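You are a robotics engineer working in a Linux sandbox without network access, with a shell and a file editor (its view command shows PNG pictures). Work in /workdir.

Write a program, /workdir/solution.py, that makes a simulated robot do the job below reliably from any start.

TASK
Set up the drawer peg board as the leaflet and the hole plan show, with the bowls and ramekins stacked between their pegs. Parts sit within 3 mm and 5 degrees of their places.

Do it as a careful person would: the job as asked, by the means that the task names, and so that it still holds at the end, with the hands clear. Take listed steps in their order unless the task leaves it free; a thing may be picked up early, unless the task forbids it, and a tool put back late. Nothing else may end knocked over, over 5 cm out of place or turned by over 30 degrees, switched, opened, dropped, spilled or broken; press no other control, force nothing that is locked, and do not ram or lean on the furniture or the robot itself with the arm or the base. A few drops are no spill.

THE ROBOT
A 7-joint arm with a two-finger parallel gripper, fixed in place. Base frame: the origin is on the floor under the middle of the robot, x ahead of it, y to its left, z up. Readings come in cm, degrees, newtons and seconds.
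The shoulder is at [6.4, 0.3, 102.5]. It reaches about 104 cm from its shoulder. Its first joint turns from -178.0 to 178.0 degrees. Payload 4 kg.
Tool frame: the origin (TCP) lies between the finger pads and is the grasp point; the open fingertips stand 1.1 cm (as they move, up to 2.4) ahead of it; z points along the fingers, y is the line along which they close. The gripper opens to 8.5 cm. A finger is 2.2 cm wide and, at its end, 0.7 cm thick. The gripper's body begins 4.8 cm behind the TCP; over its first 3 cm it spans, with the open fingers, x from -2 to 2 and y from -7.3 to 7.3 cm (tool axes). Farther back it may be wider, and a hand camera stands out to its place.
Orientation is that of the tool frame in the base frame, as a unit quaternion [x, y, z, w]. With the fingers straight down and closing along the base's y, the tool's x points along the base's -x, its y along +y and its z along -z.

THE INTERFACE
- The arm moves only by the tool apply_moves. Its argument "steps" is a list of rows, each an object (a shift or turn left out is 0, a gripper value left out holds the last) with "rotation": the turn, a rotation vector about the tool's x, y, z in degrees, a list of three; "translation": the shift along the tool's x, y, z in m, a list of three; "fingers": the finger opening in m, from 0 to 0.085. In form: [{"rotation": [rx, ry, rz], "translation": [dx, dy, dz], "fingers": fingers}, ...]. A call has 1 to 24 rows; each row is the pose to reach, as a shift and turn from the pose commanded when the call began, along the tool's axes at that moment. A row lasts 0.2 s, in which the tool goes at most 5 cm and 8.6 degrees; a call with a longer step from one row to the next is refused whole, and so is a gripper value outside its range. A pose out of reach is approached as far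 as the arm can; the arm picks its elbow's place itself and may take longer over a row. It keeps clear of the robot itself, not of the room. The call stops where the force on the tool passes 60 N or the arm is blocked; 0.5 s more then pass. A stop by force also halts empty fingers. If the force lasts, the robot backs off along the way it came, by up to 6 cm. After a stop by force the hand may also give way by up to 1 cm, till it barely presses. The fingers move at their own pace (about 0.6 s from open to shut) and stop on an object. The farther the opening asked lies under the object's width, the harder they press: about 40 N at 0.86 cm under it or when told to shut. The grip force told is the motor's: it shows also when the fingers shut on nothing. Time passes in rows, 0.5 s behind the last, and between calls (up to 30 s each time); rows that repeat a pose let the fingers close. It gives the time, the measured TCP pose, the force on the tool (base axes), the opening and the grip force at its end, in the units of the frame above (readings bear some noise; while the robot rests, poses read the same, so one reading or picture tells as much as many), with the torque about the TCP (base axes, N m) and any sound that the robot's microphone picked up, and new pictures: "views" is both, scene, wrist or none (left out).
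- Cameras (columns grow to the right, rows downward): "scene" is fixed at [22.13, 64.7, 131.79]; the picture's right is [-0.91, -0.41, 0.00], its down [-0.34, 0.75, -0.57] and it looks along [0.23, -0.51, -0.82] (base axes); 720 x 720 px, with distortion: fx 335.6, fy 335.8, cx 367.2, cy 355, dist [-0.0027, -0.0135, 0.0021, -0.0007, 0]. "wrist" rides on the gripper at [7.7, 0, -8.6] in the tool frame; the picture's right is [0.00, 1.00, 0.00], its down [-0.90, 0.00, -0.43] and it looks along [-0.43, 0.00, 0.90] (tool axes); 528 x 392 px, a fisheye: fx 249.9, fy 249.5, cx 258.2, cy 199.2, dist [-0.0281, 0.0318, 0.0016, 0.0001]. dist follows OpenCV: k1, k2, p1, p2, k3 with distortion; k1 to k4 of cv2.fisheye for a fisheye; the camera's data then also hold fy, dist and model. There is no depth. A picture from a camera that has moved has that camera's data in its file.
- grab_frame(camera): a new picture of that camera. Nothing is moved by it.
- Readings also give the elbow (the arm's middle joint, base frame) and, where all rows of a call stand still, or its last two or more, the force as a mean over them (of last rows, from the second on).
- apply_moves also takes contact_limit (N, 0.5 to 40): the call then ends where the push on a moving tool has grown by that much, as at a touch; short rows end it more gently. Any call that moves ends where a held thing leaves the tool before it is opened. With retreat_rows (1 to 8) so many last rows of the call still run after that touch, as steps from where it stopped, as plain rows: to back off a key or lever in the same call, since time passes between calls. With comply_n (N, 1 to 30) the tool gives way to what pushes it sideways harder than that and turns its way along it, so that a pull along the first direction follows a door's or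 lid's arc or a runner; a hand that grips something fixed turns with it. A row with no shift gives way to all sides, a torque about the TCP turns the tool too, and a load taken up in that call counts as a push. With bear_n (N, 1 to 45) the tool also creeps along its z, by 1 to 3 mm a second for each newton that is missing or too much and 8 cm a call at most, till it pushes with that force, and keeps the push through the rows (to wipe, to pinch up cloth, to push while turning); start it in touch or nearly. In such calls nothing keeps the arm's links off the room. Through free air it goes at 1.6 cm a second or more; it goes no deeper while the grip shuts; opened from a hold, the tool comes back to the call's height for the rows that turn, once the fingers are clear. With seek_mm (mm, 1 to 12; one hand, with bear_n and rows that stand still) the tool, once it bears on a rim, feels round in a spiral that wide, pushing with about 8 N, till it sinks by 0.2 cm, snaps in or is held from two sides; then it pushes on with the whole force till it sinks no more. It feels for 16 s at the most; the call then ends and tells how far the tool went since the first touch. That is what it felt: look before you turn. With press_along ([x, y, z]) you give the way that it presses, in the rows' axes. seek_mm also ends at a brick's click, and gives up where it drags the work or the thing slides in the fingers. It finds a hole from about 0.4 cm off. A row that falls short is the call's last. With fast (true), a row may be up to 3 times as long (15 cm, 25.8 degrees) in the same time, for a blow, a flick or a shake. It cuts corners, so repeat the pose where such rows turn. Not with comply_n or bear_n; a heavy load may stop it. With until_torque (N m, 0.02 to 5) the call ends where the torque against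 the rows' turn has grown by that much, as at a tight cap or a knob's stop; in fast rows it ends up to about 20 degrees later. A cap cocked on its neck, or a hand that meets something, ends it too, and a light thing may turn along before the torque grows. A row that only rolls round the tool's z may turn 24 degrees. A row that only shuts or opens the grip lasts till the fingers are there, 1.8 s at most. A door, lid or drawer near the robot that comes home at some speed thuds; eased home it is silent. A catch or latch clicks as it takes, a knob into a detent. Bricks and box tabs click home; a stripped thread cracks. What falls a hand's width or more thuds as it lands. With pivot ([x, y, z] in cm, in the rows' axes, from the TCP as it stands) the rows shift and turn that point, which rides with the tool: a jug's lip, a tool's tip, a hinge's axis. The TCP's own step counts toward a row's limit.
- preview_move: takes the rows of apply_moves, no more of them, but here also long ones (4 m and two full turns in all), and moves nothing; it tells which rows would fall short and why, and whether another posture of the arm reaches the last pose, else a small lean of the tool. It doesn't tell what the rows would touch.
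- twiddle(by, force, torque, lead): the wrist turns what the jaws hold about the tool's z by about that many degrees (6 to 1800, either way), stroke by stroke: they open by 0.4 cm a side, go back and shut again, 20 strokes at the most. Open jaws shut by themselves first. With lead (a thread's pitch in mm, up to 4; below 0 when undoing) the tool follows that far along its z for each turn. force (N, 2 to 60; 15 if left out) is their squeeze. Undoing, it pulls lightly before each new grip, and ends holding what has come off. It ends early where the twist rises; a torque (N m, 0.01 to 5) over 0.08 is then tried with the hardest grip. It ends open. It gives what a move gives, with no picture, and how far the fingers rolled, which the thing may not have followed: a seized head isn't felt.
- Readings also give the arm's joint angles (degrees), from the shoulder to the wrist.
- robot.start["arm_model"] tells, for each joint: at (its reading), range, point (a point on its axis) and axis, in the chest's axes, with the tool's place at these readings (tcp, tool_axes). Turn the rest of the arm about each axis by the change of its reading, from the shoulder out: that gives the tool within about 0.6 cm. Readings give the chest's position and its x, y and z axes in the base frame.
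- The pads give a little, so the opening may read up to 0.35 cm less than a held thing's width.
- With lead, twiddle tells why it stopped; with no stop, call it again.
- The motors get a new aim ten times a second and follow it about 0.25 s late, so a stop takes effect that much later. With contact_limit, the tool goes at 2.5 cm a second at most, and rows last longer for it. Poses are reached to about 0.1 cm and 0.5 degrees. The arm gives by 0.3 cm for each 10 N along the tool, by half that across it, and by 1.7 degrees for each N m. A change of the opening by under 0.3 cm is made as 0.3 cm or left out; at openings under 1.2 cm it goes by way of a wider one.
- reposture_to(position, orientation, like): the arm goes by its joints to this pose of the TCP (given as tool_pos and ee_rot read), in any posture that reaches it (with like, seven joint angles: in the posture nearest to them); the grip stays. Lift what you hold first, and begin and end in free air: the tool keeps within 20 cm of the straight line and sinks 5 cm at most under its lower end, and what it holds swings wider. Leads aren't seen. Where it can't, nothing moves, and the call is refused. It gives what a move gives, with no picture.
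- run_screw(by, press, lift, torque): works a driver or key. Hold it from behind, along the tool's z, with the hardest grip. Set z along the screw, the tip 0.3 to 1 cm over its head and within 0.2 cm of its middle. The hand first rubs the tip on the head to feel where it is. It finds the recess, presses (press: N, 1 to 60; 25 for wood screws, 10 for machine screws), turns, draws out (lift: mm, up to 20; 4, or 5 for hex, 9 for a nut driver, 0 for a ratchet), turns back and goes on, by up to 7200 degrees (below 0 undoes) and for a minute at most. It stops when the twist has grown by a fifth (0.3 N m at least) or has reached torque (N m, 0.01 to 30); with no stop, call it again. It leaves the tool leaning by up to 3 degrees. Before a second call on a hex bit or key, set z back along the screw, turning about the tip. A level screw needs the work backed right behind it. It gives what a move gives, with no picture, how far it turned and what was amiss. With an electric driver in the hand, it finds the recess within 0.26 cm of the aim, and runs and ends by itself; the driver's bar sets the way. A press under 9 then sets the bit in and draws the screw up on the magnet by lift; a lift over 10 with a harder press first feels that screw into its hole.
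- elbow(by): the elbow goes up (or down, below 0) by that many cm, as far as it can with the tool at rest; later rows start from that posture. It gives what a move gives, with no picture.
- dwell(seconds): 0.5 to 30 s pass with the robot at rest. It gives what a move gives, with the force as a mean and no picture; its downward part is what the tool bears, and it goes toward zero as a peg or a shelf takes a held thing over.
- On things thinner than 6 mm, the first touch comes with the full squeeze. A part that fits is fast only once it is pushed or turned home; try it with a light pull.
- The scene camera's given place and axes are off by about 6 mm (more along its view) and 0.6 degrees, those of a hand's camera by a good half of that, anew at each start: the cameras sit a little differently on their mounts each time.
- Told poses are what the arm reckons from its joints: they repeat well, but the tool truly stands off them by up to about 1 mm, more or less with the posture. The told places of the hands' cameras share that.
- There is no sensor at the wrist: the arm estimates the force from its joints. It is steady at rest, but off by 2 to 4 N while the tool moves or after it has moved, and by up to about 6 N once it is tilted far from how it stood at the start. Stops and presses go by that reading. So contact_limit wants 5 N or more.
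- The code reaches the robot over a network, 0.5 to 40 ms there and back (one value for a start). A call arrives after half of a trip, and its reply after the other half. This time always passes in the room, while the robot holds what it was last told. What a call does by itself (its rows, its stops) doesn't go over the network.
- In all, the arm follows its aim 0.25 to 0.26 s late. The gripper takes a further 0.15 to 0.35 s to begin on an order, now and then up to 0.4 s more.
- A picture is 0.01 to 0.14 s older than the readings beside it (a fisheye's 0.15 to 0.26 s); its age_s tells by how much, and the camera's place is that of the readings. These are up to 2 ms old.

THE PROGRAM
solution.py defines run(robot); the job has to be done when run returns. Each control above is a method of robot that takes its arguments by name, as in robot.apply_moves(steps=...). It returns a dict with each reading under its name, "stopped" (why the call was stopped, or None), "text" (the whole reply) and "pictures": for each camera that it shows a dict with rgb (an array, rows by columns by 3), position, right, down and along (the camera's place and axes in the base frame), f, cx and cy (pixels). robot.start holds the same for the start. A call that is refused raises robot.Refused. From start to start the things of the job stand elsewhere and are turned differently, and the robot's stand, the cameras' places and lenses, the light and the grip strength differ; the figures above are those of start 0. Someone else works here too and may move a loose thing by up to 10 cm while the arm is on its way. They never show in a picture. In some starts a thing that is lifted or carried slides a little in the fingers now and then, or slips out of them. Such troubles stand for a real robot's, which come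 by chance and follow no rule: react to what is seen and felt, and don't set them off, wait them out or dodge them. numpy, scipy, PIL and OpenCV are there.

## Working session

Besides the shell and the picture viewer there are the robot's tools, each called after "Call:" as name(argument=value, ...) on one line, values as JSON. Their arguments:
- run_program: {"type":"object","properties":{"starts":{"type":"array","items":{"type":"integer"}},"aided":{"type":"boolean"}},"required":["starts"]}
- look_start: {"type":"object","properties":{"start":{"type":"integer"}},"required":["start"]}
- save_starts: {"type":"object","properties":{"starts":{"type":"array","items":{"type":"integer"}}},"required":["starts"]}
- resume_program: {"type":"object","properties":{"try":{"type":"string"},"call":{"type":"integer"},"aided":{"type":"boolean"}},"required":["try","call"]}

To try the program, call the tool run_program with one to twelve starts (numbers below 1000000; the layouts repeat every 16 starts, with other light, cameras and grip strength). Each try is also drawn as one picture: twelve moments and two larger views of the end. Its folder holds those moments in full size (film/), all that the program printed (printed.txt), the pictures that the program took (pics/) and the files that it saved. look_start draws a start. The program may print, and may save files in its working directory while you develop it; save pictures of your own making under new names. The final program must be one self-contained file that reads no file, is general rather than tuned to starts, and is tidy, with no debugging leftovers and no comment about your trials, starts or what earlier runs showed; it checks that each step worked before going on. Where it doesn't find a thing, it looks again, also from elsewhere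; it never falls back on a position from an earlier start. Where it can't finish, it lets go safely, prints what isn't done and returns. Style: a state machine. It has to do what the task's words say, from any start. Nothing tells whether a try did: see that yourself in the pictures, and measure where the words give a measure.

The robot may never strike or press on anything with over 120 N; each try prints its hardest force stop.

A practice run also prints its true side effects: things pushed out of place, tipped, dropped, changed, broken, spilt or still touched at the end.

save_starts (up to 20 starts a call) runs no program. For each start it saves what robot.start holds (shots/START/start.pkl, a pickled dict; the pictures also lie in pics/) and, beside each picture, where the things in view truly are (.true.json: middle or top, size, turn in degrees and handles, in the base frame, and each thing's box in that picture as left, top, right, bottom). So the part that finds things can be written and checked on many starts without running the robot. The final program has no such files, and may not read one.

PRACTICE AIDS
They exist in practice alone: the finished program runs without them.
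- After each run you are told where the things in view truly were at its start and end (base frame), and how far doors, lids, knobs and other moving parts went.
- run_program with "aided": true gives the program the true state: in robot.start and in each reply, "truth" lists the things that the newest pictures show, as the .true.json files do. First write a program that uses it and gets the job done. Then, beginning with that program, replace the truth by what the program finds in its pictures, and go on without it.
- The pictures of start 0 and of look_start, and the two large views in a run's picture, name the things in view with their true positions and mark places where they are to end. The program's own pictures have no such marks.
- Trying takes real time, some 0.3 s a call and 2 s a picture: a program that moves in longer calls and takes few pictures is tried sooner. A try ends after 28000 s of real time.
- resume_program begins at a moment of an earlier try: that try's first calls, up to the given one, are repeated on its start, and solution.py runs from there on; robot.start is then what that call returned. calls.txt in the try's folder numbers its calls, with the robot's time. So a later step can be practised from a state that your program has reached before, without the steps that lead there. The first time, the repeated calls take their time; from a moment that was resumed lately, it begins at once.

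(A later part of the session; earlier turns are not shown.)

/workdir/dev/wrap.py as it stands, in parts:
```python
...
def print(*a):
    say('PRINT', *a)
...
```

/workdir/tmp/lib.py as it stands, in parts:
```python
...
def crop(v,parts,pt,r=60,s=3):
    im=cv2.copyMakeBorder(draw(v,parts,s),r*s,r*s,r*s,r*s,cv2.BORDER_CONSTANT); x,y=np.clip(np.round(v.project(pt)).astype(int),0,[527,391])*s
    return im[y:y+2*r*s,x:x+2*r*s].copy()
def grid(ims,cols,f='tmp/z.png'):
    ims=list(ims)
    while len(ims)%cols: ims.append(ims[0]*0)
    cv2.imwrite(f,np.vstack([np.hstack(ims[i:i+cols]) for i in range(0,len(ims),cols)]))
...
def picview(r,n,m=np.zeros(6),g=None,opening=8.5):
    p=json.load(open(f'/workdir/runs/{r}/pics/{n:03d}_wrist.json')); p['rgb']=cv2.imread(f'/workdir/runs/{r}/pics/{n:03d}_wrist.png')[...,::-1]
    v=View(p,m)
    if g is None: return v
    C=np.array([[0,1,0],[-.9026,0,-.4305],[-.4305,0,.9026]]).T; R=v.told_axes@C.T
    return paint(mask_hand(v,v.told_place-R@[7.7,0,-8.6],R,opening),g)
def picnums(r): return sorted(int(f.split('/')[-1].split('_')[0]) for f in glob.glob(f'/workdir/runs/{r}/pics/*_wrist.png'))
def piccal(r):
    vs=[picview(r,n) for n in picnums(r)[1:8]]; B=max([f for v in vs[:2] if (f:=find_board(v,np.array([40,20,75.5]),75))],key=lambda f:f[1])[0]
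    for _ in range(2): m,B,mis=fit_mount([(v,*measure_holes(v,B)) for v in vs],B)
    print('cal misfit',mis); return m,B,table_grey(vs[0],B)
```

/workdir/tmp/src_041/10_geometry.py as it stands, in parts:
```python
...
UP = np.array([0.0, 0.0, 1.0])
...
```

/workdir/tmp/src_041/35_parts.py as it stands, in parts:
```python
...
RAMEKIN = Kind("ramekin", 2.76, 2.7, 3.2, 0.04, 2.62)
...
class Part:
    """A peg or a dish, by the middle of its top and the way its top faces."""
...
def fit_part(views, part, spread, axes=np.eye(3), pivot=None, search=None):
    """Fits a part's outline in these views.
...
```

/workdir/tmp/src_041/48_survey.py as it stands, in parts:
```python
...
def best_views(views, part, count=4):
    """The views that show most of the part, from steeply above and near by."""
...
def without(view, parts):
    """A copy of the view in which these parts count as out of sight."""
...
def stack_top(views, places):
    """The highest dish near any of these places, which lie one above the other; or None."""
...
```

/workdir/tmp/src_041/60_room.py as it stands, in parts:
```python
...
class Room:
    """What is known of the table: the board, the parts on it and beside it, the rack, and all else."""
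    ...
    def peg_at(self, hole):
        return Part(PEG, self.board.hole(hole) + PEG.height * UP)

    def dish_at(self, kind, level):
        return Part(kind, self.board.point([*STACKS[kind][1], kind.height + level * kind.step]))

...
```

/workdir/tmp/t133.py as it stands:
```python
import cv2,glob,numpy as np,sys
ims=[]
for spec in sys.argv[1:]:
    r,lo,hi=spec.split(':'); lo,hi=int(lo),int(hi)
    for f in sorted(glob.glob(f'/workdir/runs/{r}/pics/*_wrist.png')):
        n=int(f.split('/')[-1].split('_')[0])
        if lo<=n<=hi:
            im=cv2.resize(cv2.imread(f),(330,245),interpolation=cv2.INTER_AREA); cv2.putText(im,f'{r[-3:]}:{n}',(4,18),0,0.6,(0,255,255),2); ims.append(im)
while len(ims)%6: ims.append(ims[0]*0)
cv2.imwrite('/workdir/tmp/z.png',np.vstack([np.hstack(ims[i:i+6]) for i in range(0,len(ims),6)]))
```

```bash
cd /workdir && for i in 121 122 123 124 125; do echo "== $i"; cat tmp/t$i.py | head -50; done; grep -n "def fit_part" -A48 solution.py
```

```text
== 121
exec(open('/workdir/tmp/lib.py').read())
r='039_start411'; m,B,g=piccal(r)
C=np.array([[0,1,0],[-.9026,0,-.4305],[-.4305,0,.9026]]).T
ims=[]
for n in (574,598,616,642,650,659,671,678,686,693):
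    v=picview(r,n,m,g,5.4); R=v.told_axes@C.T; P=v.told_place-R@[7.7,0,-8.6]
    nominal=Part(RAMEKIN,P+0.9*UP+1.3*R[:,2])
    out=f"{n} pitch {np.degrees(np.arccos(-R[2,2])):.0f} P {P}"
    f=fit_part([v],nominal,(0,0,0.5,0,0,0)); out+=f"\n   as is {f.top-nominal.top} {f.share:.2f}"
    best=max((fit_part([v],Part(RAMEKIN,nominal.top-d*UP),(.2,.2,0.5,0,0,0),search=0.5) for d in np.arange(0,2.1,.4)),key=lambda f:f.share)
    out+=f"   multi {(best.top-nominal.top)@R} {best.share:.2f}"
    b2=fit_part([v],best,(.3,.1,.5,0,8,0),R); out+=f"   tilt {(b2.top-nominal.top)@R} lean {b2.lean:.1f} {b2.share:.2f}"
    print(out); ims.append(crop(v,[nominal],nominal.top,70,3))
grid(ims,4)
== 122
# collect held-ramekin views (CARRY pictures with opening in the ramekin's range)
exec(open('/workdir/tmp/lib.py').read())
import os
out=[]
for f in sorted(glob.glob('/workdir/runs/0[23]*/log.pkl')):
    r=f.split('/')[-2]
    try:
        L=rlog(r)
        idx=[i for i,(t,d) in enumerate(L) if t=='CARRY' and isinstance(d,dict) and d.get('pictures') and 4.8<d.get('opening',0)<5.9]
        if not idx: continue
        m,B=rmount(r); k=[i for i,(t,d) in enumerate(L) if t=='CALIBRATE' and d.get('pictures')]
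        if not k: continue
        g=table_grey(View(L[k[0]][1]['pictures']['wrist'],m),B)
        for i in idx:
            d=L[i][1]; tr=[t for t in d.get('truth',[]) if 'ramekin' in str(t.get('name',t))] if d.get('truth') else []
            out.append(dict(r=r,i=i,m=m,g=g,d=dict(pictures=dict(wrist=d['pictures']['wrist']),ee_rot=d['ee_rot'],tool_pos=d['tool_pos'],opening=d['opening']),tr=tr))
        print(r,idx,flush=True)
    except Exception as e: print(r,'ERR',repr(e))
pickle.dump(out,open('/workdir/tmp/heldram.pkl','wb'))
== 123
exec(open('/workdir/tmp/lib.py').read())
H=pickle.load(open('/workdir/tmp/heldram.pkl','rb'))
C=np.array([[0,1,0],[-.9026,0,-.4305],[-.4305,0,.9026]]).T
cases=[]
for h in H:
    v=wview(h['d'],h['m'],h['g']); P,R=pose(h['d']); cases.append((f"{h['r']} {h['i']}",v,P,R))
r='039_start411'; m,B,g=piccal(r)
for n in (574,598,616,642,650,659,671,678,686,693):
    v=picview(r,n,m,g,5.4); R=v.told_axes@C.T; R=Rotation.from_matrix(R).as_matrix(); P=v.told_place-R@[7.7,0,-8.6]; cases.append((f"{r} {n}",v,P,R))
ims=[]
for name,v,P,R in cases:
    load=Part(RAMEKIN,P+0.9*UP+1.3*R[:,2])
    f=fit_part([v],load,(0,0,0.5,0,0,0))
    t=time.time()
    fits=[fit_part([v],Part(RAMEKIN,load.top-d*UP,load.up),(.3,0,.3,0,0,0),R,search=0.5) for d in (0,.7,1.4)]
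    best=max(fits,key=lambda f:f.share)
    print(f"{name} pitch {np.degrees(np.arccos(min(1,-R[2,2]))):2.0f} old {(f.top-load.top)[2]:.2f} {f.share:.2f} | new side {(best.top-load.top)@unit(R[:,0]*[1,1,0]):.2f} z {(best.top-load.top)[2]:.2f} sh {best.share:.2f} | ",' '.join(f"{(x.top-load.top)[2]:.2f}/{x.share:.2f}" for x in fits),f"{time.time()-t:.2f}s")
    if best.top[2]<load.top[2]-0.3: ims.append(crop(v,[best],load.top,70,2))
grid(ims,6)
== 124
exec(open('/workdir/tmp/lib.py').read())
H=pickle.load(open('/workdir/tmp/heldram.pkl','rb'))
C=np.array([[0,1,0],[-.9026,0,-.4305],[-.4305,0,.9026]]).T
cases=[]; lev={}
for h in H:
    v=wview(h['d'],h['m'],h['g']); P,R=pose(h['d']); B=rmount(h['r'])[1]; room=Room(B)
    over=flat_distance(P,room.dish_at(RAMEKIN,0).top)<3; k=lev.get(h['r'],0); lev[h['r']]=k+over
    cases.append((f"{h['r']} {h['i']}",v,P,R,[room.dish_at(RAMEKIN,i) for i in range(min(k,2))]))
r='039_start411'; m,B,g=piccal(r); room=Room(B)
for n,k in zip((574,598,616,642,650,659,671,678,686,693),(0,1,1,2,2,2,2,2,2,2)):
    v=picview(r,n,m,g,5.4); R=v.told_axes@C.T; R=Rotation.from_matrix(R).as_matrix(); P=v.told_place-R@[7.7,0,-8.6]; cases.append((f"{r} {n}",v,P,R,[room.dish_at(RAMEKIN,i) for i in range(k)]))
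for name,v,P,R,stack in cases:
    load=Part(RAMEKIN,P+0.9*UP+1.3*R[:,2]); w=without(v,stack)
    f=fit_part([w],load,(0,0,0.5,0,0,0)); out=f"{name} pitch {np.degrees(np.arccos(min(1,-R[2,2]))):2.0f} n {len(stack)} old {(f.top-load.top)[2]:5.2f} {f.share:.2f}"
    for view in (w,v):
        b=fit_part([view],load,(.3,0,.3,0,0,0),R,search=0.5)
        out+=f" | side {(b.top-load.top)@unit(R[:,0]*[1,1,0]):5.2f} z {(b.top-load.top)[2]:5.2f} sh {b.share:.2f}"+('*' if b.share>0.6 and b.top[2]<load.top[2]-0.3 else ' ')
    print(out)
== 125
# list runs of survey pictures (long gaps in computing) and picture counts
import sys,glob,json,numpy as np
for r in sys.argv[1:]:
    fs=sorted(glob.glob(f'/workdir/runs/{r}/pics/*_wrist.json'),key=lambda f:int(f.split('/')[-1].split('_')[0]))
    z=[(int(f.split('/')[-1].split('_')[0]),json.load(open(f))['position'][2]) for f in fs]
    high=[n for n,h in z if h>106]
    groups=[]; 
    for n in high:
        if groups and n-groups[-1][-1]<=4: groups[-1].append(n)
        else: groups.append([n])
    print(r,len(fs),'pictures; runs of high views:',[(g[0],g[-1],len(g)) for g in groups if len(g)>=6],'last',z[-1][0])
589:def fit_part(views, part, spread, axes=np.eye(3), pivot=None, search=None):
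590-    """Fits a part's outline in these views.
591-
592-    `spread` tells how far it may have moved: three shifts along `axes` and three turns about them at `pivot`.
593-    """
594-    spread = np.array(spread, float)
595-    free = np.flatnonzero(spread)
596-    pivot = part.middle if pivot is None else pivot
597-    search = search or (0.3 if part.kind is PEG else 1.0)
598-
599-    def moved(x):
600-        change = np.zeros(6)
601-        change[free] = x * spread[free]
602-        rotation = spin(axes @ np.radians(change[3:]))
603-        return Part(part.kind, pivot + rotation @ (part.top - pivot) + axes @ change[:3], rotation @ part.up)
604-
605-    def gaps(x):
606-        guess = moved(x)
607-        return np.array([dot(outline(view, guess)[0] - e[0], e[1])[:, 0] for view, e in zip(views, edges)])
608-
609-    def misfit(x):
610-        scaled = gaps(x) / softness
611-        return np.append(weights * softness * np.sign(scaled) * np.sqrt(np.log1p(scaled ** 2)), 0.5 * x)
612-
613-    x = np.zeros(len(free))
614-    for narrowing, softness in ((1.0, 2.0), (0.5, 0.8), (0.25, 0.5)):
615-        edges = [outline_edges(view, moved(x), search * narrowing) for view in views]
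616-        weights = np.array([e[2] for e in edges])
617-        x = least_squares(misfit, x, max_nfev=25).x
618-    fitted = moved(x)
619-    sections = (len(views), 3 if part.kind is PEG else 1, -1)
620-    seen = np.array([e[3] for e in edges]).reshape(sections)
621-    fits = ((np.abs(gaps(x)) < (1.0 if part.kind is PEG else 1.4)) & (weights > 0.25)).reshape(sections) & seen
622-    fitted.shares = fits.sum(2) / np.maximum(seen.sum(2), 0.4 * seen.shape[2])
623-    return fitted
624-
625-
626-# Finding things in pictures
627-
628-LEVEL, ANY_WAY = (1.0, 1.0, 0, 0, 0, 0), (1.0, 1.0, 1.0, 12, 12, 12)
629-
630-
631-def standing_pegs(view, centre, axes, half_size):
632-    """Upright pegs whose tops show within a level rectangle round `centre`."""
633-    points = plane_points(centre, axes, half_size, 3)
634-    brown = np.mean([view.at(view.mask[PEG.name] * view.clear, points - depth * UP)[0] for depth in range(8)], axis=0)
635-    likely = brown > 0.45
636-    score = np.zeros(brown.shape, np.float32)
637-    if likely.any():
```

```bash
cd /workdir && cat tmp/lib.py | head -70; cat > tmp/t134.py <<'E'
exec(open('/workdir/tmp/lib.py').read())
C=np.array([[0,1,0],[-.9026,0,-.4305],[-.4305,0,.9026]]).T
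r='042_start422'; m,B,g=piccal(r); room=Room(B)
print('place',room.dish_at(RAMEKIN,0).top,room.dish_at(RAMEKIN,1).top, 'pegtop',room.peg_at('B7').top)
for n,k in ((490,0),(553,1),(559,1),(569,1),(575,1),(662,1)):
    v=picview(r,n,m,g,5.4); R=v.told_axes@C.T; R=Rotation.from_matrix(R).as_matrix(); P=v.told_place-R@[7.7,0,-8.6]
    load=Part(RAMEKIN,P+0.9*UP+1.3*R[:,2]); w=without(v,[room.dish_at(RAMEKIN,i) for i in range(k)])
    f=fit_part([w],load,(0,0,0.5,0,0,0)); b=fit_part([w],load,(.3,0,.3,0,0,0),R,search=0.5); c=fit_part([w],load,(.3,.3,.3,0,0,0),R,search=0.5)
    print(n,'P',P,'z',R[:,2],'| straight',(f.top-load.top),f"{f.share:.2f}",'| aslant',(b.top-load.top)@R,f"{b.share:.2f}",'| free',(c.top-load.top)@R,f"{c.share:.2f}", 'top-place',c.top-room.dish_at(RAMEKIN,k).top)
E
python3 tmp/t134.py
```

```text
import glob,pickle,json,time
for _f in sorted(glob.glob('/workdir/src/*.py')): exec(compile(open(_f).read(),_f,'exec'))
np.set_printoptions(precision=2, suppress=True, linewidth=180)
def shot(s): return pickle.load(open(f'/workdir/shots/{s}/start.pkl','rb'))
def truth(s): return json.load(open(f'/workdir/shots/{s}/pics/000_scene.true.json'))['things']
def true_board(s):
    b=truth(s)[0]; B=Board(b['centre'][:2]+[75.5],b['yaw']); return Board(B.point([0,.25,0]),B.yaw)
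def rlog(r): return pickle.load(open(glob.glob(f'/workdir/runs/{r}/log.pkl')[0],'rb'))
def calib(shots,board):
    obs=[]
    for pic in shots:
        v=View(pic); b=find_board(v,board.centre,30)[0]; i,uv=measure_holes(v,b); obs.append((v,i,uv))
    def f(x):
        b=Board(board.centre+x[6:9],board.yaw+x[9]); out=[]
        for v,i,uv in obs:
            v.set_mount(x[:6]); out.append((v.project(b.point(DOTS[i]))-uv).ravel())
        return np.concatenate(out)
    r=least_squares(f,np.zeros(10),loss='soft_l1',f_scale=0.3)
    print('cal',np.degrees(r.x[:3]),r.x[3:],np.sqrt((r.fun**2).mean()),[len(o[1]) for o in obs])
    return r.x[:6],Board(board.centre+r.x[6:9],board.yaw+r.x[9])
def wview(d,mount,g):
    v=View(d['pictures']['wrist'],mount); R=Rotation.from_quat(d['ee_rot']).as_matrix()
    return paint(mask_hand(v,np.array(d['tool_pos']),R,d['opening']),g)
import re
def dbg(*a): pass
say=print
def rmount(r):
    t=[l for l in open(glob.glob(f'/workdir/runs/{r}/log.txt')[0]) if l.startswith('MOUNT')][-1]
    m,c,y=[json.loads(x) for x in re.findall(r'\[.*?\]',t)]
    return np.array(m),Board(c,y[0])

def draw(v,parts,s=2):
    im=cv2.resize((255*(v.rgb/255)**0.7).astype(np.uint8)[...,::-1],None,fx=s,fy=s,interpolation=cv2.INTER_CUBIC)
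    cs,_=cv2.findContours(cv2.resize(v.clear,None,fx=s,fy=s,interpolation=cv2.INTER_NEAREST),cv2.RETR_LIST,cv2.CHAIN_APPROX_NONE); cv2.drawContours(im,cs,-1,(255,0,255),1)
    for part in parts:
        for p in outline(v,part)[0]: cv2.circle(im,tuple(np.round((p+.5)*s-.5).astype(int).tolist()),1,(0,255,0),-1)
    return im
def crop(v,parts,pt,r=60,s=3):
    im=cv2.copyMakeBorder(draw(v,parts,s),r*s,r*s,r*s,r*s,cv2.BORDER_CONSTANT); x,y=np.clip(np.round(v.project(pt)).astype(int),0,[527,391])*s
    return im[y:y+2*r*s,x:x+2*r*s].copy()
def grid(ims,cols,f='tmp/z.png'):
    ims=list(ims)
    while len(ims)%cols: ims.append(ims[0]*0)
    cv2.imwrite(f,np.vstack([np.hstack(ims[i:i+cols]) for i in range(0,len(ims),cols)]))
def oldcal(r):
    L=rlog(r); s=int(r.split('start')[1]); pics=[d['pictures']['wrist'] for t,d in L if t=='cal' and d.get('pictures')]
    m,B=calib(pics,true_board(s)); return L,m,B,table_grey(View(pics[0],m),B)
def pose(d): return np.array(d['tool_pos']),Rotation.from_quat(d['ee_rot']).as_matrix()
def load_run(r):
    L=rlog(r); m,B=rmount(r); k=[i for i,(t,d) in enumerate(L) if t=='CALIBRATE' and d.get('pictures')][0]
    g=table_grey(View(L[k][1]['pictures']['wrist'],m),B)
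    return L,m,B,g,(lambda i:wview(L[i][1],m,g))
def mkjob(s):
    d=pickle.load(open('/workdir/tmp/rooms.pkl','rb'))[s]
    class Rb: start=d['start']; log=[0]; tag=''
    j=Job(Rb); room=j.room=Room(Board(d['c'],d['y'])); K={k.name:k for k in (PEG,BLUE,TEAL,RAMEKIN)}
    room.loose=[Part(K[n],t) for n,t in d['loose']]; room.note_rack([p for p in room.loose if p.kind is PEG])
    room.clutter=None if d['clutter'] is None else cKDTree(d['clutter']); room.note_bounds(j.arm.shoulder)
    j.planner=Planner(j.arm,room,d['cam']); return j
def unpack(s,D):
    p=dict(s['pic']); p['rgb']=cv2.imdecode(p['rgb'],1)
    return wview(dict(s,pictures=dict(wrist=p)),D['m'],D['g'])
def surveys(r):
    D=pickle.load(open(f'/workdir/data/{r}.pkl','rb'))
    for G in D['groups']:
        if G['tag']=='SURVEY': yield D,G
def stocked(r,D,G):
    import os
    f=f"/workdir/data/room_{r}_{G['call']}.pkl"; views=[unpack(s,D) for s in G['shots'][:18]]
    K={k.name:k for k in (PEG,BLUE,TEAL,RAMEKIN)}
cal misfit 0.2252783057051943
place [49.92 -6.54 78.71] [49.92 -6.54 81.33] pegtop [50.05 -2.54 83.51]
490 P [49.88 -6.5  89.5 ] z [-0. -0. -1.] | straight [ 0.    0.   -0.15] 0.48 | aslant [ 0.19  0.   -0.03] 0.76 | free [ 0.23  0.06 -0.08] 0.83 top-place [ 0.17  0.15 10.47]
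553 P [49.84 -6.47 89.51] z [ 0. -0. -1.] | straight [ 0.   0.  -0.1] 0.56 | aslant [ 0.19  0.   -0.07] 0.78 | free [ 0.24  0.06 -0.13] 0.80 top-place [0.14 0.19 7.91]
559 P [49.99 -6.5  89.41] z [-0. -0. -1.] | straight [ 0.    0.   -0.07] 0.58 | aslant [ 0.21  0.   -0.1 ] 0.75 | free [ 0.2  -0.01 -0.1 ] 0.75 top-place [-0.07 -0.11  7.78]
569 P [49.87 -6.52 89.41] z [ 0.  0. -1.] | straight [ 0.    0.   -0.11] 0.57 | aslant [ 0.19  0.   -0.06] 0.82 | free [ 0.22  0.05 -0.1 ] 0.82 top-place [0.15 0.14 7.79]
575 P [ 56.03 -31.69  89.38] z [ 0.01 -0.   -1.  ] | straight [ 0.    0.   -0.13] 0.72 | aslant [-0.16 -0.    0.26] 0.89 | free [-0.16  0.02  0.25] 0.92 top-place [  5.98 -25.09   7.39]
662 P [49.83 -6.54 89.37] z [-0.01  0.   -1.  ] | straight [ 0.    0.   -0.15] 0.53 | aslant [ 0.24  0.   -0.05] 0.77 | free [ 0.28  0.06 -0.1 ] 0.78 top-place [0.15 0.15 7.74]
```

```bash
cd /workdir && sed -n '440,525p' runs/042_start422/calls.txt | awk '{printf "%s %s %.1f %s\n",$1,$2,$2-p,$4; p=$2}' | column -c 200; ls runs/042_start422/pics | grep wrist.png | sed 's/_wrist.png//' | sort -n | tr '\n' ' '; sed -n 925,1008p solution.py
```

```text
000 004 007 008 010 011 013 014 016 018 021 022 025 026 028 030 032 034 036 037 040 043 051 053 060 062 071 072 080 082 090 091 099 101 109 110 117 119 127 128 136 139 147 148 155 157 165 166 173 175 183 184 190 193 200 201 209 211 219 220 228 230 237 238 246 248 250 251 253 255 257 258 260 261 263 264 266 269 276 277 284 289 292 298 311 313 315 317 328 342 344 346 353 355 357 366 368 373 376 389 404 406 410 412 418 432 434 436 438 441 443 452 465 467 469 477 479 482 484 490 500 502 505 507 514 516 517 519 520 522 523 525 526 528 530 532 534 536 538 540 542 544 553 559 569 575 585 587 588 590 591 593 594 596 597 599 600 602 605 607 609 611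 613 615 617 619 622 624 625 627 628 630 631 633 635 637 638 640 642 644 646 648 650 652 654 656 662 674 676 678 680 686 696 698 700 702 704 706 707 709 710 712 713 715 716 718 720 722 724 726 728 730         if not 0.39 * (a + b) < span < a + b - slack or np.hypot(*wrist[:2]) < 18:
            return None
        bend = np.degrees(np.arccos((span ** 2 - a * a - b * b) / (2 * a * b)))
        tilt = np.degrees(np.arccos(wrist[2] / span) - np.arccos((span ** 2 + a * a - b * b) / (2 * a * span)))
        hand = (turn("z", heading(wrist)) @ turn("y", tilt + bend)).T @ axes @ turn("z", 180)
        swing = (heading(hand[:, 2]) + 90) % 180 - 90 if hand[2, 2] < 0.98 else 0.0
        hand = turn("z", -swing) @ hand
        nod = np.degrees(np.arctan2(hand[0, 2], hand[2, 2]))
        roll = -heading((turn("y", -nod) @ hand)[:, 0])
        if abs(nod) > 110 or abs(roll) > 160:
            return None
        return np.array([heading(wrist), tilt, 0.0, bend, -swing, nod, roll])

    def elbow_offset(self):
        """How far the elbow has wandered sideways."""
        outward = turn("z", self.azimuth(self.position - self.hand_length * self.axes[:, 2]))
        return abs((self.reply["elbow"] - self.shoulder) @ outward[:, 1])

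    def flipped(self):
        """Whether the wrist has turned over, as it may when it passes through straight."""
        return abs(self.reply["joint angles"][4]) > 110

    def rows(self, poses):
        return [{"translation": ((position - self.aim) @ self.aim_axes / 100).tolist(),
                 "rotation": Rotation.from_matrix(self.aim_axes.T @ axes).as_rotvec(degrees=True).tolist(),
                 "fingers": self.fingers / 100} for position, axes in poses]

    def can_follow(self, path):
        return "fall short" not in self.robot.preview_move(steps=self.rows(path))["text"]

    def send(self, poses, **options):
        self.note(self.robot.apply_moves(steps=self.rows(poses), **options))
        self.aim, self.aim_axes = poses[-1]
        return self.reply["stopped"]

    def halt(self, why):
        self.aim, self.aim_axes = self.position, self.axes
        raise Halted(why)

    def go(self, *path, step=4.0, picture=False):
        """Moves through poses (position, axes), easing in and out of each; may end with a sharp picture.

        Swinging a slanted hand makes the elbow wander, so the move goes in stretches and the elbow is raised between.
        """
        def swing():
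            pointing = [self.aim_axes[:, 2]] + [axes[:, 2] for _, axes in poses]
            return np.degrees(np.cumsum(np.linalg.norm(np.diff(pointing, axis=0), axis=1)))

        poses = between([(self.aim, self.aim_axes), *path], step)
        poses += poses[-1:] * (3 if picture else 0)
        wide = swing()[-1] > 30
        while poses:
            if self.elbow_offset() > (9 if abs(self.reply["joint angles"][5]) > 20 else 12 if wide else 25):
                self.note(self.robot.elbow(by=30))
            count = min(24, int(np.searchsorted(swing(), 13)) if wide and swing()[-1] > 17 else len(poses))
            stretch, poses = poses[:count], poses[count:]
            stopped = self.send(stretch, **{"views": "wrist"} if picture and not poses else {})
            if stopped or np.linalg.norm(self.position - self.aim) > 1.2 or angle_between(self.axes, self.aim_axes) > 4:
                self.halt(stopped or "the arm fell short")
        self.aim = self.aim + 0.2 * (self.position - self.aim)

    def shift(self, by, **options):
        self.go((self.aim + by, self.aim_axes), **options)

    def feel(self, by, limit, step=0.5):
        """Moves slowly in a straight line, up to a touch of `limit` newtons; tells whether there was one."""
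        start, way, force = self.aim, unit(by), np.array(self.reply["wrist_force"])
        count = min(23, int(np.linalg.norm(by) / step) + 1)
        poses = [(start + by * (k + 1) / count, self.aim_axes) for k in range(count)]
        stopped = self.send(poses + poses[-1:], contact_limit=limit)
        if stopped and "now the measured" in stopped:
            self.halt(stopped)
        if stopped:
            self.aim = start + way * ((self.position - start) @ way)
        return bool(stopped) or (force - self.reply["wrist_force"]) @ way > 6.5

    def bring(self, point, target, limit, step=0.5):
        """Feels its way until a point that rides with the tool is at the target; tells of a touch."""
        return self.feel(target - (self.aim + self.position) / 2 - self.axes @ point, limit, step)

    def grip(self, opening):
        self.fingers = opening
        self.send([(self.aim, self.aim_axes)] * 2)
bash: column: command not found
```

```bash
cd /workdir && sed -n '430,536p' runs/042_start422/calls.txt | awk '{printf "%s:%.1f%s ",$1,$2-p,substr($4,1,1); p=$2}'; echo; head -3 runs/042_start422/calls.txt; tail -3 runs/042_start422/calls.txt
```

```text
430:759.7p 431:2.1a 432:0.1p 433:2.1a 434:1.2p 435:4.5a 436:2.9a 437:1.5a 438:2.5a 439:1.8a 440:1.3a 441:1.5a 442:0.2p 443:3.1a 444:1.1a 445:4.1a 446:2.7a 447:1.5a 448:1.3a 449:1.3a 450:1.5a 451:1.3a 452:0.0p 453:3.1a 454:0.1p 455:2.1a 456:1.3p 457:5.1a 458:3.0a 459:1.5a 460:2.4a 461:1.8a 462:1.3a 463:1.3a 464:1.4a 465:0.0p 466:2.7a 467:0.1p 468:2.9a 469:2.0a 470:0.1p 471:2.3a 472:2.0a 473:0.2p 474:2.9a 475:2.2a 476:0.3p 477:2.9a 478:2.0a 479:0.3p 480:2.1a 481:2.0a 482:0.3p 483:2.7a 484:8.6p 485:2.9a 486:0.1p 487:2.1a 488:0.2p 489:2.2a 490:0.0p 491:2.2a 492:1.5p 493:5.3a 494:3.0a 495:1.5a 496:2.4a 497:1.8a 498:1.3a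 499:1.6a 500:0.1p 501:5.4a 502:1.4e 503:0.7a 504:1.2a 505:4.2a 506:1.7a 507:0.3p 508:5.3a 509:2.7a 510:1.1a 511:4.2a 512:1.7a 513:0.2p 514:0.0p 515:5.4a 516:1.3a 517:0.7r 518:0.1p 519:2.7a 520:1.1a 521:4.0a 522:1.7a 523:6.2p 524:3.5a 525:1.0a 526:4.7a 527:2.7a 528:1.5a 529:1.3a 530:1.3a 531:1.5a 532:1.3a 533:0.0p 534:5.4a 535:0.0p 536:3.0a 
1 1.7 s elbow
2 3.0 s apply_moves
3 3.0 s grab_frame
674 1204.9 s preview_move
675 1207.0 s apply_moves
676 1209.5 s apply_moves
```

```bash
cd /workdir && cat src/48_survey.py; sed -n 70,120p tmp/lib.py
```

```text
# Taking stock from many views

def best_views(views, part, count=4):
    """The views that show most of the part, from steeply above and near by."""
    def merit(view):
        sight = unit(view.place - part.top)[2]
        shown = view.at(view.clear, part.surface()[:30])[1].mean()
        return shown * sight ** 2 * (sight > 0.55)

    merits = np.array([merit(view) for view in views])
    return [views[k] for k in np.argsort(-merits)[:count] if merits[k] > 0.15]


def confirmed(part, least=0.55):
    """Whether the outline fitted in at least two views."""
    return (part.shares.mean(1) > least).sum() >= 2


def without(view, parts):
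    """A copy of the view in which these parts count as out of sight."""
    view = copy(view)
    view.clear = view.clear.copy()
    hidden = np.zeros_like(view.clear)
    for part in parts:
        cv2.fillConvexPoly(hidden, cv2.convexHull(np.round(view.project(part.surface())).astype(np.int32)), 1)
    view.clear[cv2.dilate(hidden, np.ones((5, 5), np.uint8)) > 0] = 0
    return view


def peg_near(views, peg, dishes, expected=False):
    """The peg that stands at about this place, or None. Where one is `expected`, its colour is proof enough."""
    near = best_views(views, peg, 5)
    if not near:
        return None
    fitted = fit_part(near, peg, (0.3, 0.3, 0.1, 0, 0, 0))
    core, face = fitted.top - np.outer(np.arange(0.5, PEG.height), UP), fitted.top + circle(UP, 6) / 2
    maps = (brown_map(views, points, dishes) for points in (core, face))
    body, top = (brown @ weight / max(weight.sum(), 1.0) for brown, weight in maps)
    dbg("   peg near", peg.top, fitted.top - peg.top, expected, body, top, fitted.shares[:, 1])  # dbg
    shown = body > 0.5 and top > 0.65 if expected else body > 0.8 and np.sort(fitted.shares[:, 1])[-2:].mean() > 0.62
    return fitted if shown and np.linalg.norm(fitted.top - peg.top) < 0.5 else None


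def standing_near(views, guess, room, dishes):
    """The peg that stands near a guessed one: in a hole or, after a fall, balanced on its pin. Or None."""
    level = room.board.centre[2] - 0.1
    if room.rack is None or any(flat_distance(guess.top, hole) < 0.4 for hole in room.rack_holes):
        return peg_near(views, Part(PEG, [*guess.top[:2], level + PEG.height]), dishes)
    feet = [level, level + PIN] if min(slab.beside(guess.top) for slab in room.slabs()) < 0.8 else [room.table + PIN]
    tops = np.concatenate([plane_points(np.array([*guess.top[:2], foot + PEG.height]), np.eye(3), (1.2, 1.2), 5).reshape(-1, 3)
                           for foot in feet])
    marks = sum((peg_likeness(view, tops, UP) for view in best_views(views, guess, 5)), np.zeros(len(tops)))
    return peg_near(views, Part(PEG, tops[marks.argmax()]), dishes)


def dish_near(views, dish, grounds=()):
    """The upright dish at about this place, or None. One that is close to one of the grounds stands on it."""
    views = best_views(views, dish)
    if len(views) < 2:
        return None
    dish = fit_part(views, dish, (1, 1, 1, 0, 0, 0))
    for ground in grounds:
        if abs(dish.foot[2] - ground) < 0.5:
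            dish = fit_part(views, Part(dish.kind, [*dish.top[:2], ground + dish.kind.height]), LEVEL)
    return dish if confirmed(dish, 0.5) else None


def stack_top(views, places):
    """The highest dish near any of these places, which lie one above the other; or None."""
    for place in reversed(places):
        dish = dish_near(views, place)
        if dish and dish.top[2] > place.top[2] - 0.55 * place.kind.step:
            return dish
    return None


def gather(guesses, confirm, known):
    """Those guessed parts that are none of the known ones, and that can be confirmed."""
    def is_new(part):
        return all(flat_distance(part.top, other.top) > 0.8 * (part.kind.radius + other.kind.radius) for other in known + found)

    found = []
    for guess in sorted(guesses, key=lambda part: -part.share):
        part = is_new(guess) and confirm(guess)
        if part and is_new(part):
            found.append(part)
    return found


def leaning_pegs(views, room):
    """Pegs that have been knocked, and are stuck aslant in a hole of the rack or the board."""
    views, found = [without(view, room.parts()) for view in views], []
    ups = unit(plane_points(PEG.height * UP, np.eye(3), (3.4, 3.4), 3).reshape(-1, 3))
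    for hole in room.rack_holes + [room.board.hole(name) for name in PEG_HOLES]:
        near = best_views(views, Part(PEG, hole + PEG.height * UP), 5)
        if near and all(flat_distance(hole, part.foot) > 1.5 for part in room.parts() + found):
            tops = hole + 0.25 * UP + PEG.height * ups
            marks = np.mean([peg_likeness(view, tops, ups) for view in near], axis=0)
            peg = marks.max() > 0.55 and fit_part(near, Part(PEG, tops[marks.argmax()], ups[marks.argmax()]), ANY_WAY)
            dbg("   leaning", room.board.local(hole), marks.max(), peg and (peg.lean, peg.shares.mean(1)))  # dbg
            if peg and confirmed(peg, 0.7):
                found.append(peg)
    return found


def fallen_pegs(views, room):
    """Pegs that lie about, the likeliest first. What was brown before any peg had fallen does not count."""
    views = [without(view, room.parts()) for view in views]
    brown, weight = brown_map(views, room.raster)
    scores, angles = bars(np.maximum(brown - room.backdrop, 0.0), ramp(weight, 0.5, 2.0), 3)
    likely, found = peaks(scores, 13, 0.35), []
    for score, middle, angle in sorted(zip(scores[likely], room.raster[likely], angles[likely]), key=lambda bar: -bar[0])[:5]:
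        near = best_views(views, Part(PEG, middle), 5)
        if near and all(peg.distance(middle) > 0.5 for _, peg in found):
            peg = settle_lying(near, middle, angle)
            dbg("   bar", room.board.local(middle), score, room.board.local(peg.middle), round(peg.lean), peg.shares.mean(1))  # dbg
            if score > 0.58 or confirmed(peg):
                found.append((score - 0.25 * sum(peg.distance(spot) < 1.0 for spot in room.phantoms), peg))
    return [peg for _, peg in sorted(found, key=lambda entry: -entry[0])]


def fit_fallen(views, part, room):
    """Fits a part that lies in any way. A peg that is nearly flat on the table or the board is taken to be so."""
    part = fit_part(views, part, ANY_WAY)
    for ground in (room.table, room.board.centre[2]):
        if part.kind is PEG and abs(part.lean - 90) < 4 and abs(part.middle[2] - PEG.radius - ground) < 0.3:
            up = unit(part.up * [1, 1, 0])
            flat = Part(PEG, [*part.middle[:2], ground + PEG.radius] + up * PEG.height / 2, up)
            return fit_part(views, flat, (1, 1, 0, 0, 0, 5))
    return part


def take_stock(views, room):
    """Reads from the views which parts are in place, and where the others are."""
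    board, room.loose = room.board, []
    for kind, (count, _) in STACKS.items():
        places = [room.dish_at(kind, level) for level in range(count)]
        dish = stack_top(views, places)
        room.stacked[kind] = 0 if dish is None else 1 + int(np.argmin([abs(dish.top[2] - place.top[2]) for place in places]))
        if dish is not None and flat_distance(dish.top, places[0].top) > 0.6:
            room.stacked[kind] -= 1
            room.loose.append(dish)
    centre, stacks = board.point([0, -5, 0]), [part for part in room.parts() if part.kind is not PEG]
    room.seated = {hole for hole in PEG_HOLES if peg_near(views, room.peg_at(hole), stacks, hole in room.seated)}
    for height in (PEG.height - 0.1, PEG.height + PIN):
        if room.lost_pegs() > 0:
            guesses = [peg for view in views for peg in standing_pegs(view, centre + height * UP, board.axes, (45, 27))
                       if peg.share > 0.75]
            room.note_pegs(gather(guesses, lambda peg: standing_near(views, peg, room, stacks), room.parts()))
    for kind, (count, _) in STACKS.items():
        if room.stacked[kind] < count:
            rims = centre + (kind.height - 1.2) * UP
            guesses = [dish for view in views for dish in upright_dishes(view, kind, rims, board.axes, (54, 34))
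                       if dish.share > 0.4]
            dishes = gather(guesses, lambda dish: dish_near(views, dish, (room.table, board.centre[2])),
                            [part for part in room.parts() if part.kind is not PEG])
            room.loose += [dish for dish in dishes if -0.7 < dish.foot[2] - room.table < 5.0]
    K={k.name:k for k in (PEG,BLUE,TEAL,RAMEKIN)}
    if not os.path.exists(f):
        j=Job.__new__(Job); j.room=room=Room(Board(D['c'],D['y'])); j.mount=D['m']
        j.locate_board(best_views(views[:12],Part(BLUE,room.board.centre))); take_stock(views[:12],room)
        pairs=[(2,3),(4,5),(6,7),(8,9)] ; 
        P=[(a,a+1) for a in range(11) if abs(np.linalg.norm(views[a].place-views[a+1].place)-5)<0.3]
        raised=np.concatenate([raised_points(views[a],views[b],room.table) for a,b in P])
        pickle.dump(dict(c=room.board.centre,y=room.board.yaw,seated=room.seated,stacked={k.name:n for k,n in room.stacked.items()},loose=[(p.kind.name,p.top,p.up) for p in room.loose],raised=raised),open(f,'wb'))
    S=pickle.load(open(f,'rb')); room=Room(Board(S['c'],S['y'])); room.seated=S['seated']; room.stacked={K[k]:n for k,n in S['stacked'].items()}; room.loose=[Part(K[n],t,u) for n,t,u in S['loose']]
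    return views,room,S['raised']
def picview(r,n,m=np.zeros(6),g=None,opening=8.5):
    p=json.load(open(f'/workdir/runs/{r}/pics/{n:03d}_wrist.json')); p['rgb']=cv2.imread(f'/workdir/runs/{r}/pics/{n:03d}_wrist.png')[...,::-1]
    v=View(p,m)
    if g is None: return v
    C=np.array([[0,1,0],[-.9026,0,-.4305],[-.4305,0,.9026]]).T; R=v.told_axes@C.T
    return paint(mask_hand(v,v.told_place-R@[7.7,0,-8.6],R,opening),g)
def picnums(r): return sorted(int(f.split('/')[-1].split('_')[0]) for f in glob.glob(f'/workdir/runs/{r}/pics/*_wrist.png'))
def piccal(r):
    vs=[picview(r,n) for n in picnums(r)[1:8]]; B=max([f for v in vs[:2] if (f:=find_board(v,np.array([40,20,75.5]),75))],key=lambda f:f[1])[0]
    for _ in range(2): m,B,mis=fit_mount([(v,*measure_holes(v,B)) for v in vs],B)
    print('cal misfit',mis); return m,B,table_grey(vs[0],B)
```

```bash
cd /workdir && cat > tmp/t135.py <<'E'
exec(open('/workdir/tmp/lib.py').read())
r='042_start422'; m,B,g=piccal(r); room=Room(B); ims=[]
for lo,hi in ((514,532),(585,602),(622,640)):
    ns=[n for n in picnums(r) if lo<=n<=hi]; views=[picview(r,n,m,g) for n in ns]
    places=[room.dish_at(RAMEKIN,l) for l in range(3)]
    for l,pl in enumerate(places):
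        bv=best_views(views,pl); d=fit_part(bv,pl,(1,1,1,0,0,0))
        print(lo,l,[ns[[v is w for w in views].index(True)] for v in bv],d.top-places[0].top,d.shares.ravel())
        if l==0: ims+=[crop(v,[d],pl.top,45,4) for v in bv]
    t=stack_top(views,places); print('  top',t and t.top-places[0].top)
grid(ims,4)
E
python3 tmp/t135.py
```

```text
cal misfit 0.2252783057051943
514 0 [528, 526, 525, 522] [-0.02  0.19 -0.04] [0.4  0.43 0.38 0.64]
514 1 [528, 526, 525, 522] [-0.05 -0.02  0.35] [0.47 0.53 0.49 0.39]
514 2 [528, 526, 525, 522] [ 0.76 -0.39  4.9 ] [0.07 0.11 0.1  0.07]
  top None
585 0 [602, 594, 599, 585] [-0.15 -0.06 -0.16] [0.69 0.59 0.56 0.59]
585 1 [602, 594, 599, 585] [-0.09 -0.05  0.3 ] [0.79 0.61 0.5  0.38]
585 2 [602, 599, 594, 585] [-0.23  0.01  0.92] [0.9  0.11 0.26 0.19]
  top [-0.15 -0.06 -0.16]
622 0 [637, 638, 622, 631] [-0.07  0.02 -0.3 ] [0.54 0.54 0.44 0.15]
622 1 [637, 638, 622, 631] [-0.06 -0.19  0.43] [0.44 0.23 0.22 0.2 ]
622 2 [637, 631, 638, 622] [1.06 1.18 4.59] [0.16 0.   0.04 0.03]
  top [-0.07  0.02 -0.3 ]
```

View /workdir/tmp/z.png

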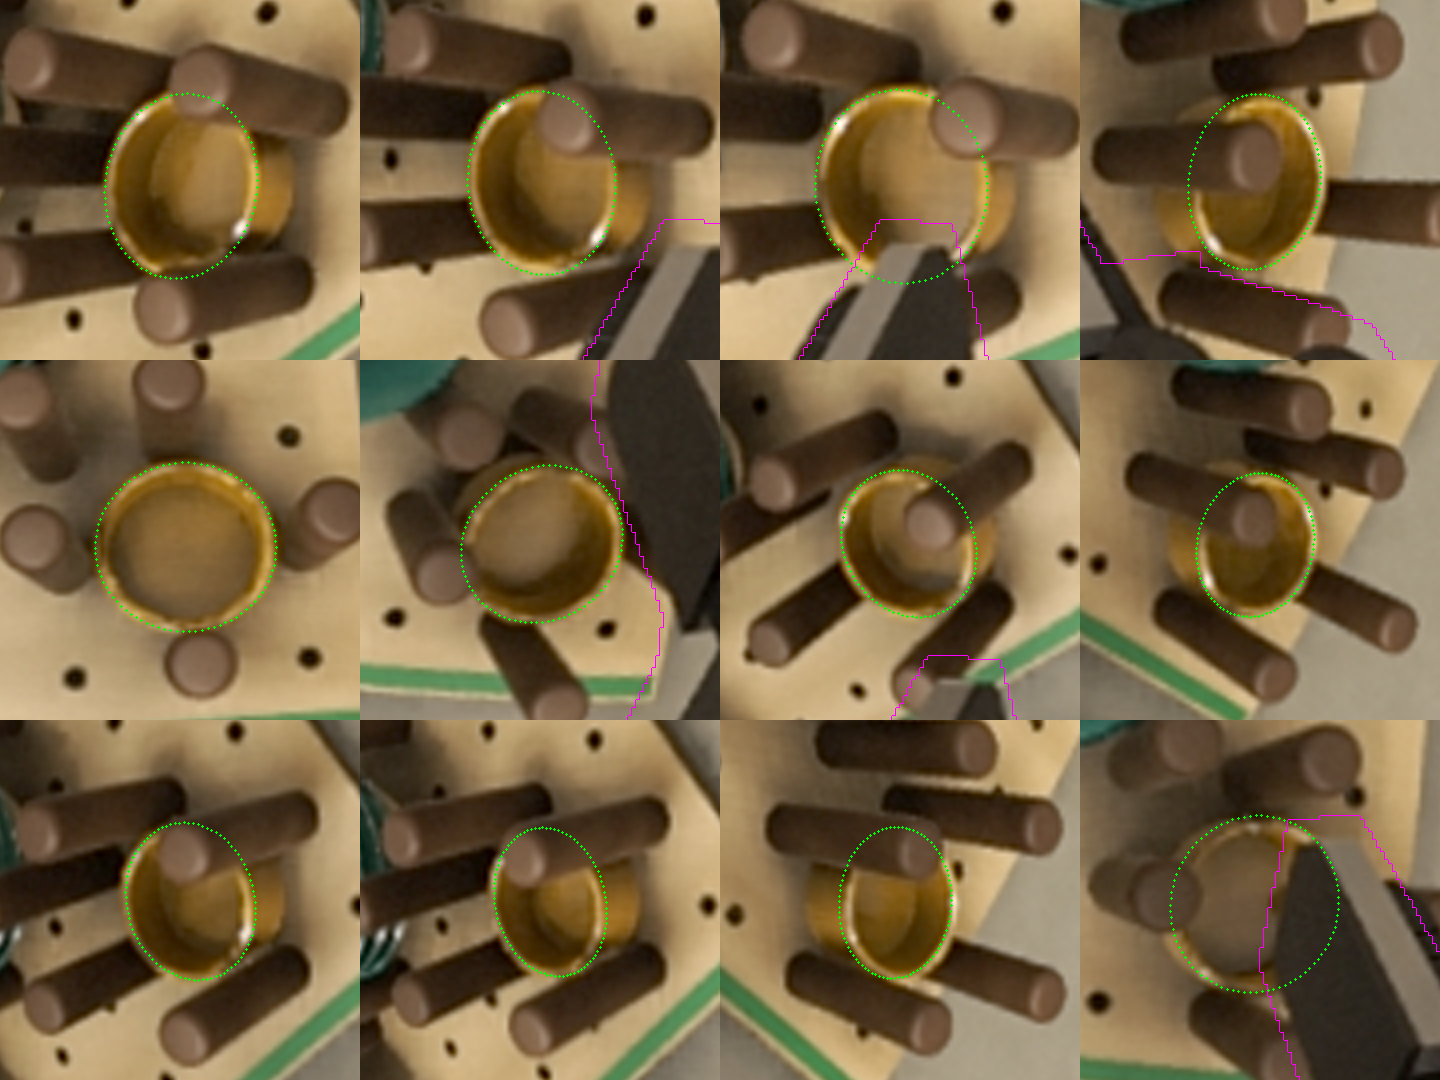

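```bash
cd /workdir && python3 tmp/t133.py 042_start430:395:433 042_start430:450:480 042_start431:375:409 042_start431:427:460; for r in 042_start430 042_start431; do ls runs/$r/pics | grep wrist.png | sed 's/_wrist.png//' | sort -n | tr '\n' ' '; echo; done
```

```text
000 003 006 007 009 010 012 013 015 017 020 021 024 025 027 029 031 033 035 036 039 042 050 052 061 063 072 073 081 083 092 093 100 103 111 112 119 121 129 130 137 140 147 149 155 158 165 167 173 176 183 185 191 193 201 202 210 212 220 221 227 229 237 238 245 247 254 255 262 266 269 276 289 291 293 295 305 318 320 324 327 339 354 356 360 363 369 383 385 389 391 397 411 413 415 422 424 426 429 432 434 435 437 438 440 441 443 444 446 447 449 452 454 456 458 460 462 468 480 482 484 486 493 503 505 507 509 517 527 529 531 533 534 536 537 539 540 543 544 546 547 549 551 553 555 557 559 561 
000 003 006 007 009 010 012 013 015 017 020 021 024 025 027 029 031 033 035 036 039 042 050 052 061 063 072 073 081 083 091 093 100 102 110 112 119 121 130 132 140 143 151 152 159 161 169 170 177 179 187 190 192 193 195 197 199 200 202 203 205 206 209 212 214 216 218 220 222 224 227 229 231 238 247 249 252 259 261 278 285 292 301 308 309 316 318 325 326 327 334 336 343 344 351 353 360 361 367 372 375 381 394 396 398 400 408 410 411 414 415 417 418 420 421 423 424 426 428 430 433 435 443 453 455 460 462 470 480 483 485 487 493 503 505 507 510 516 526 528 530 538 540 542 544 550 560 563 565 567 573 583 585 587 590 598 609 611 613 615 616 618 619 621 622 625 626 628 629 631 633 635 637 639 641 643 
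```

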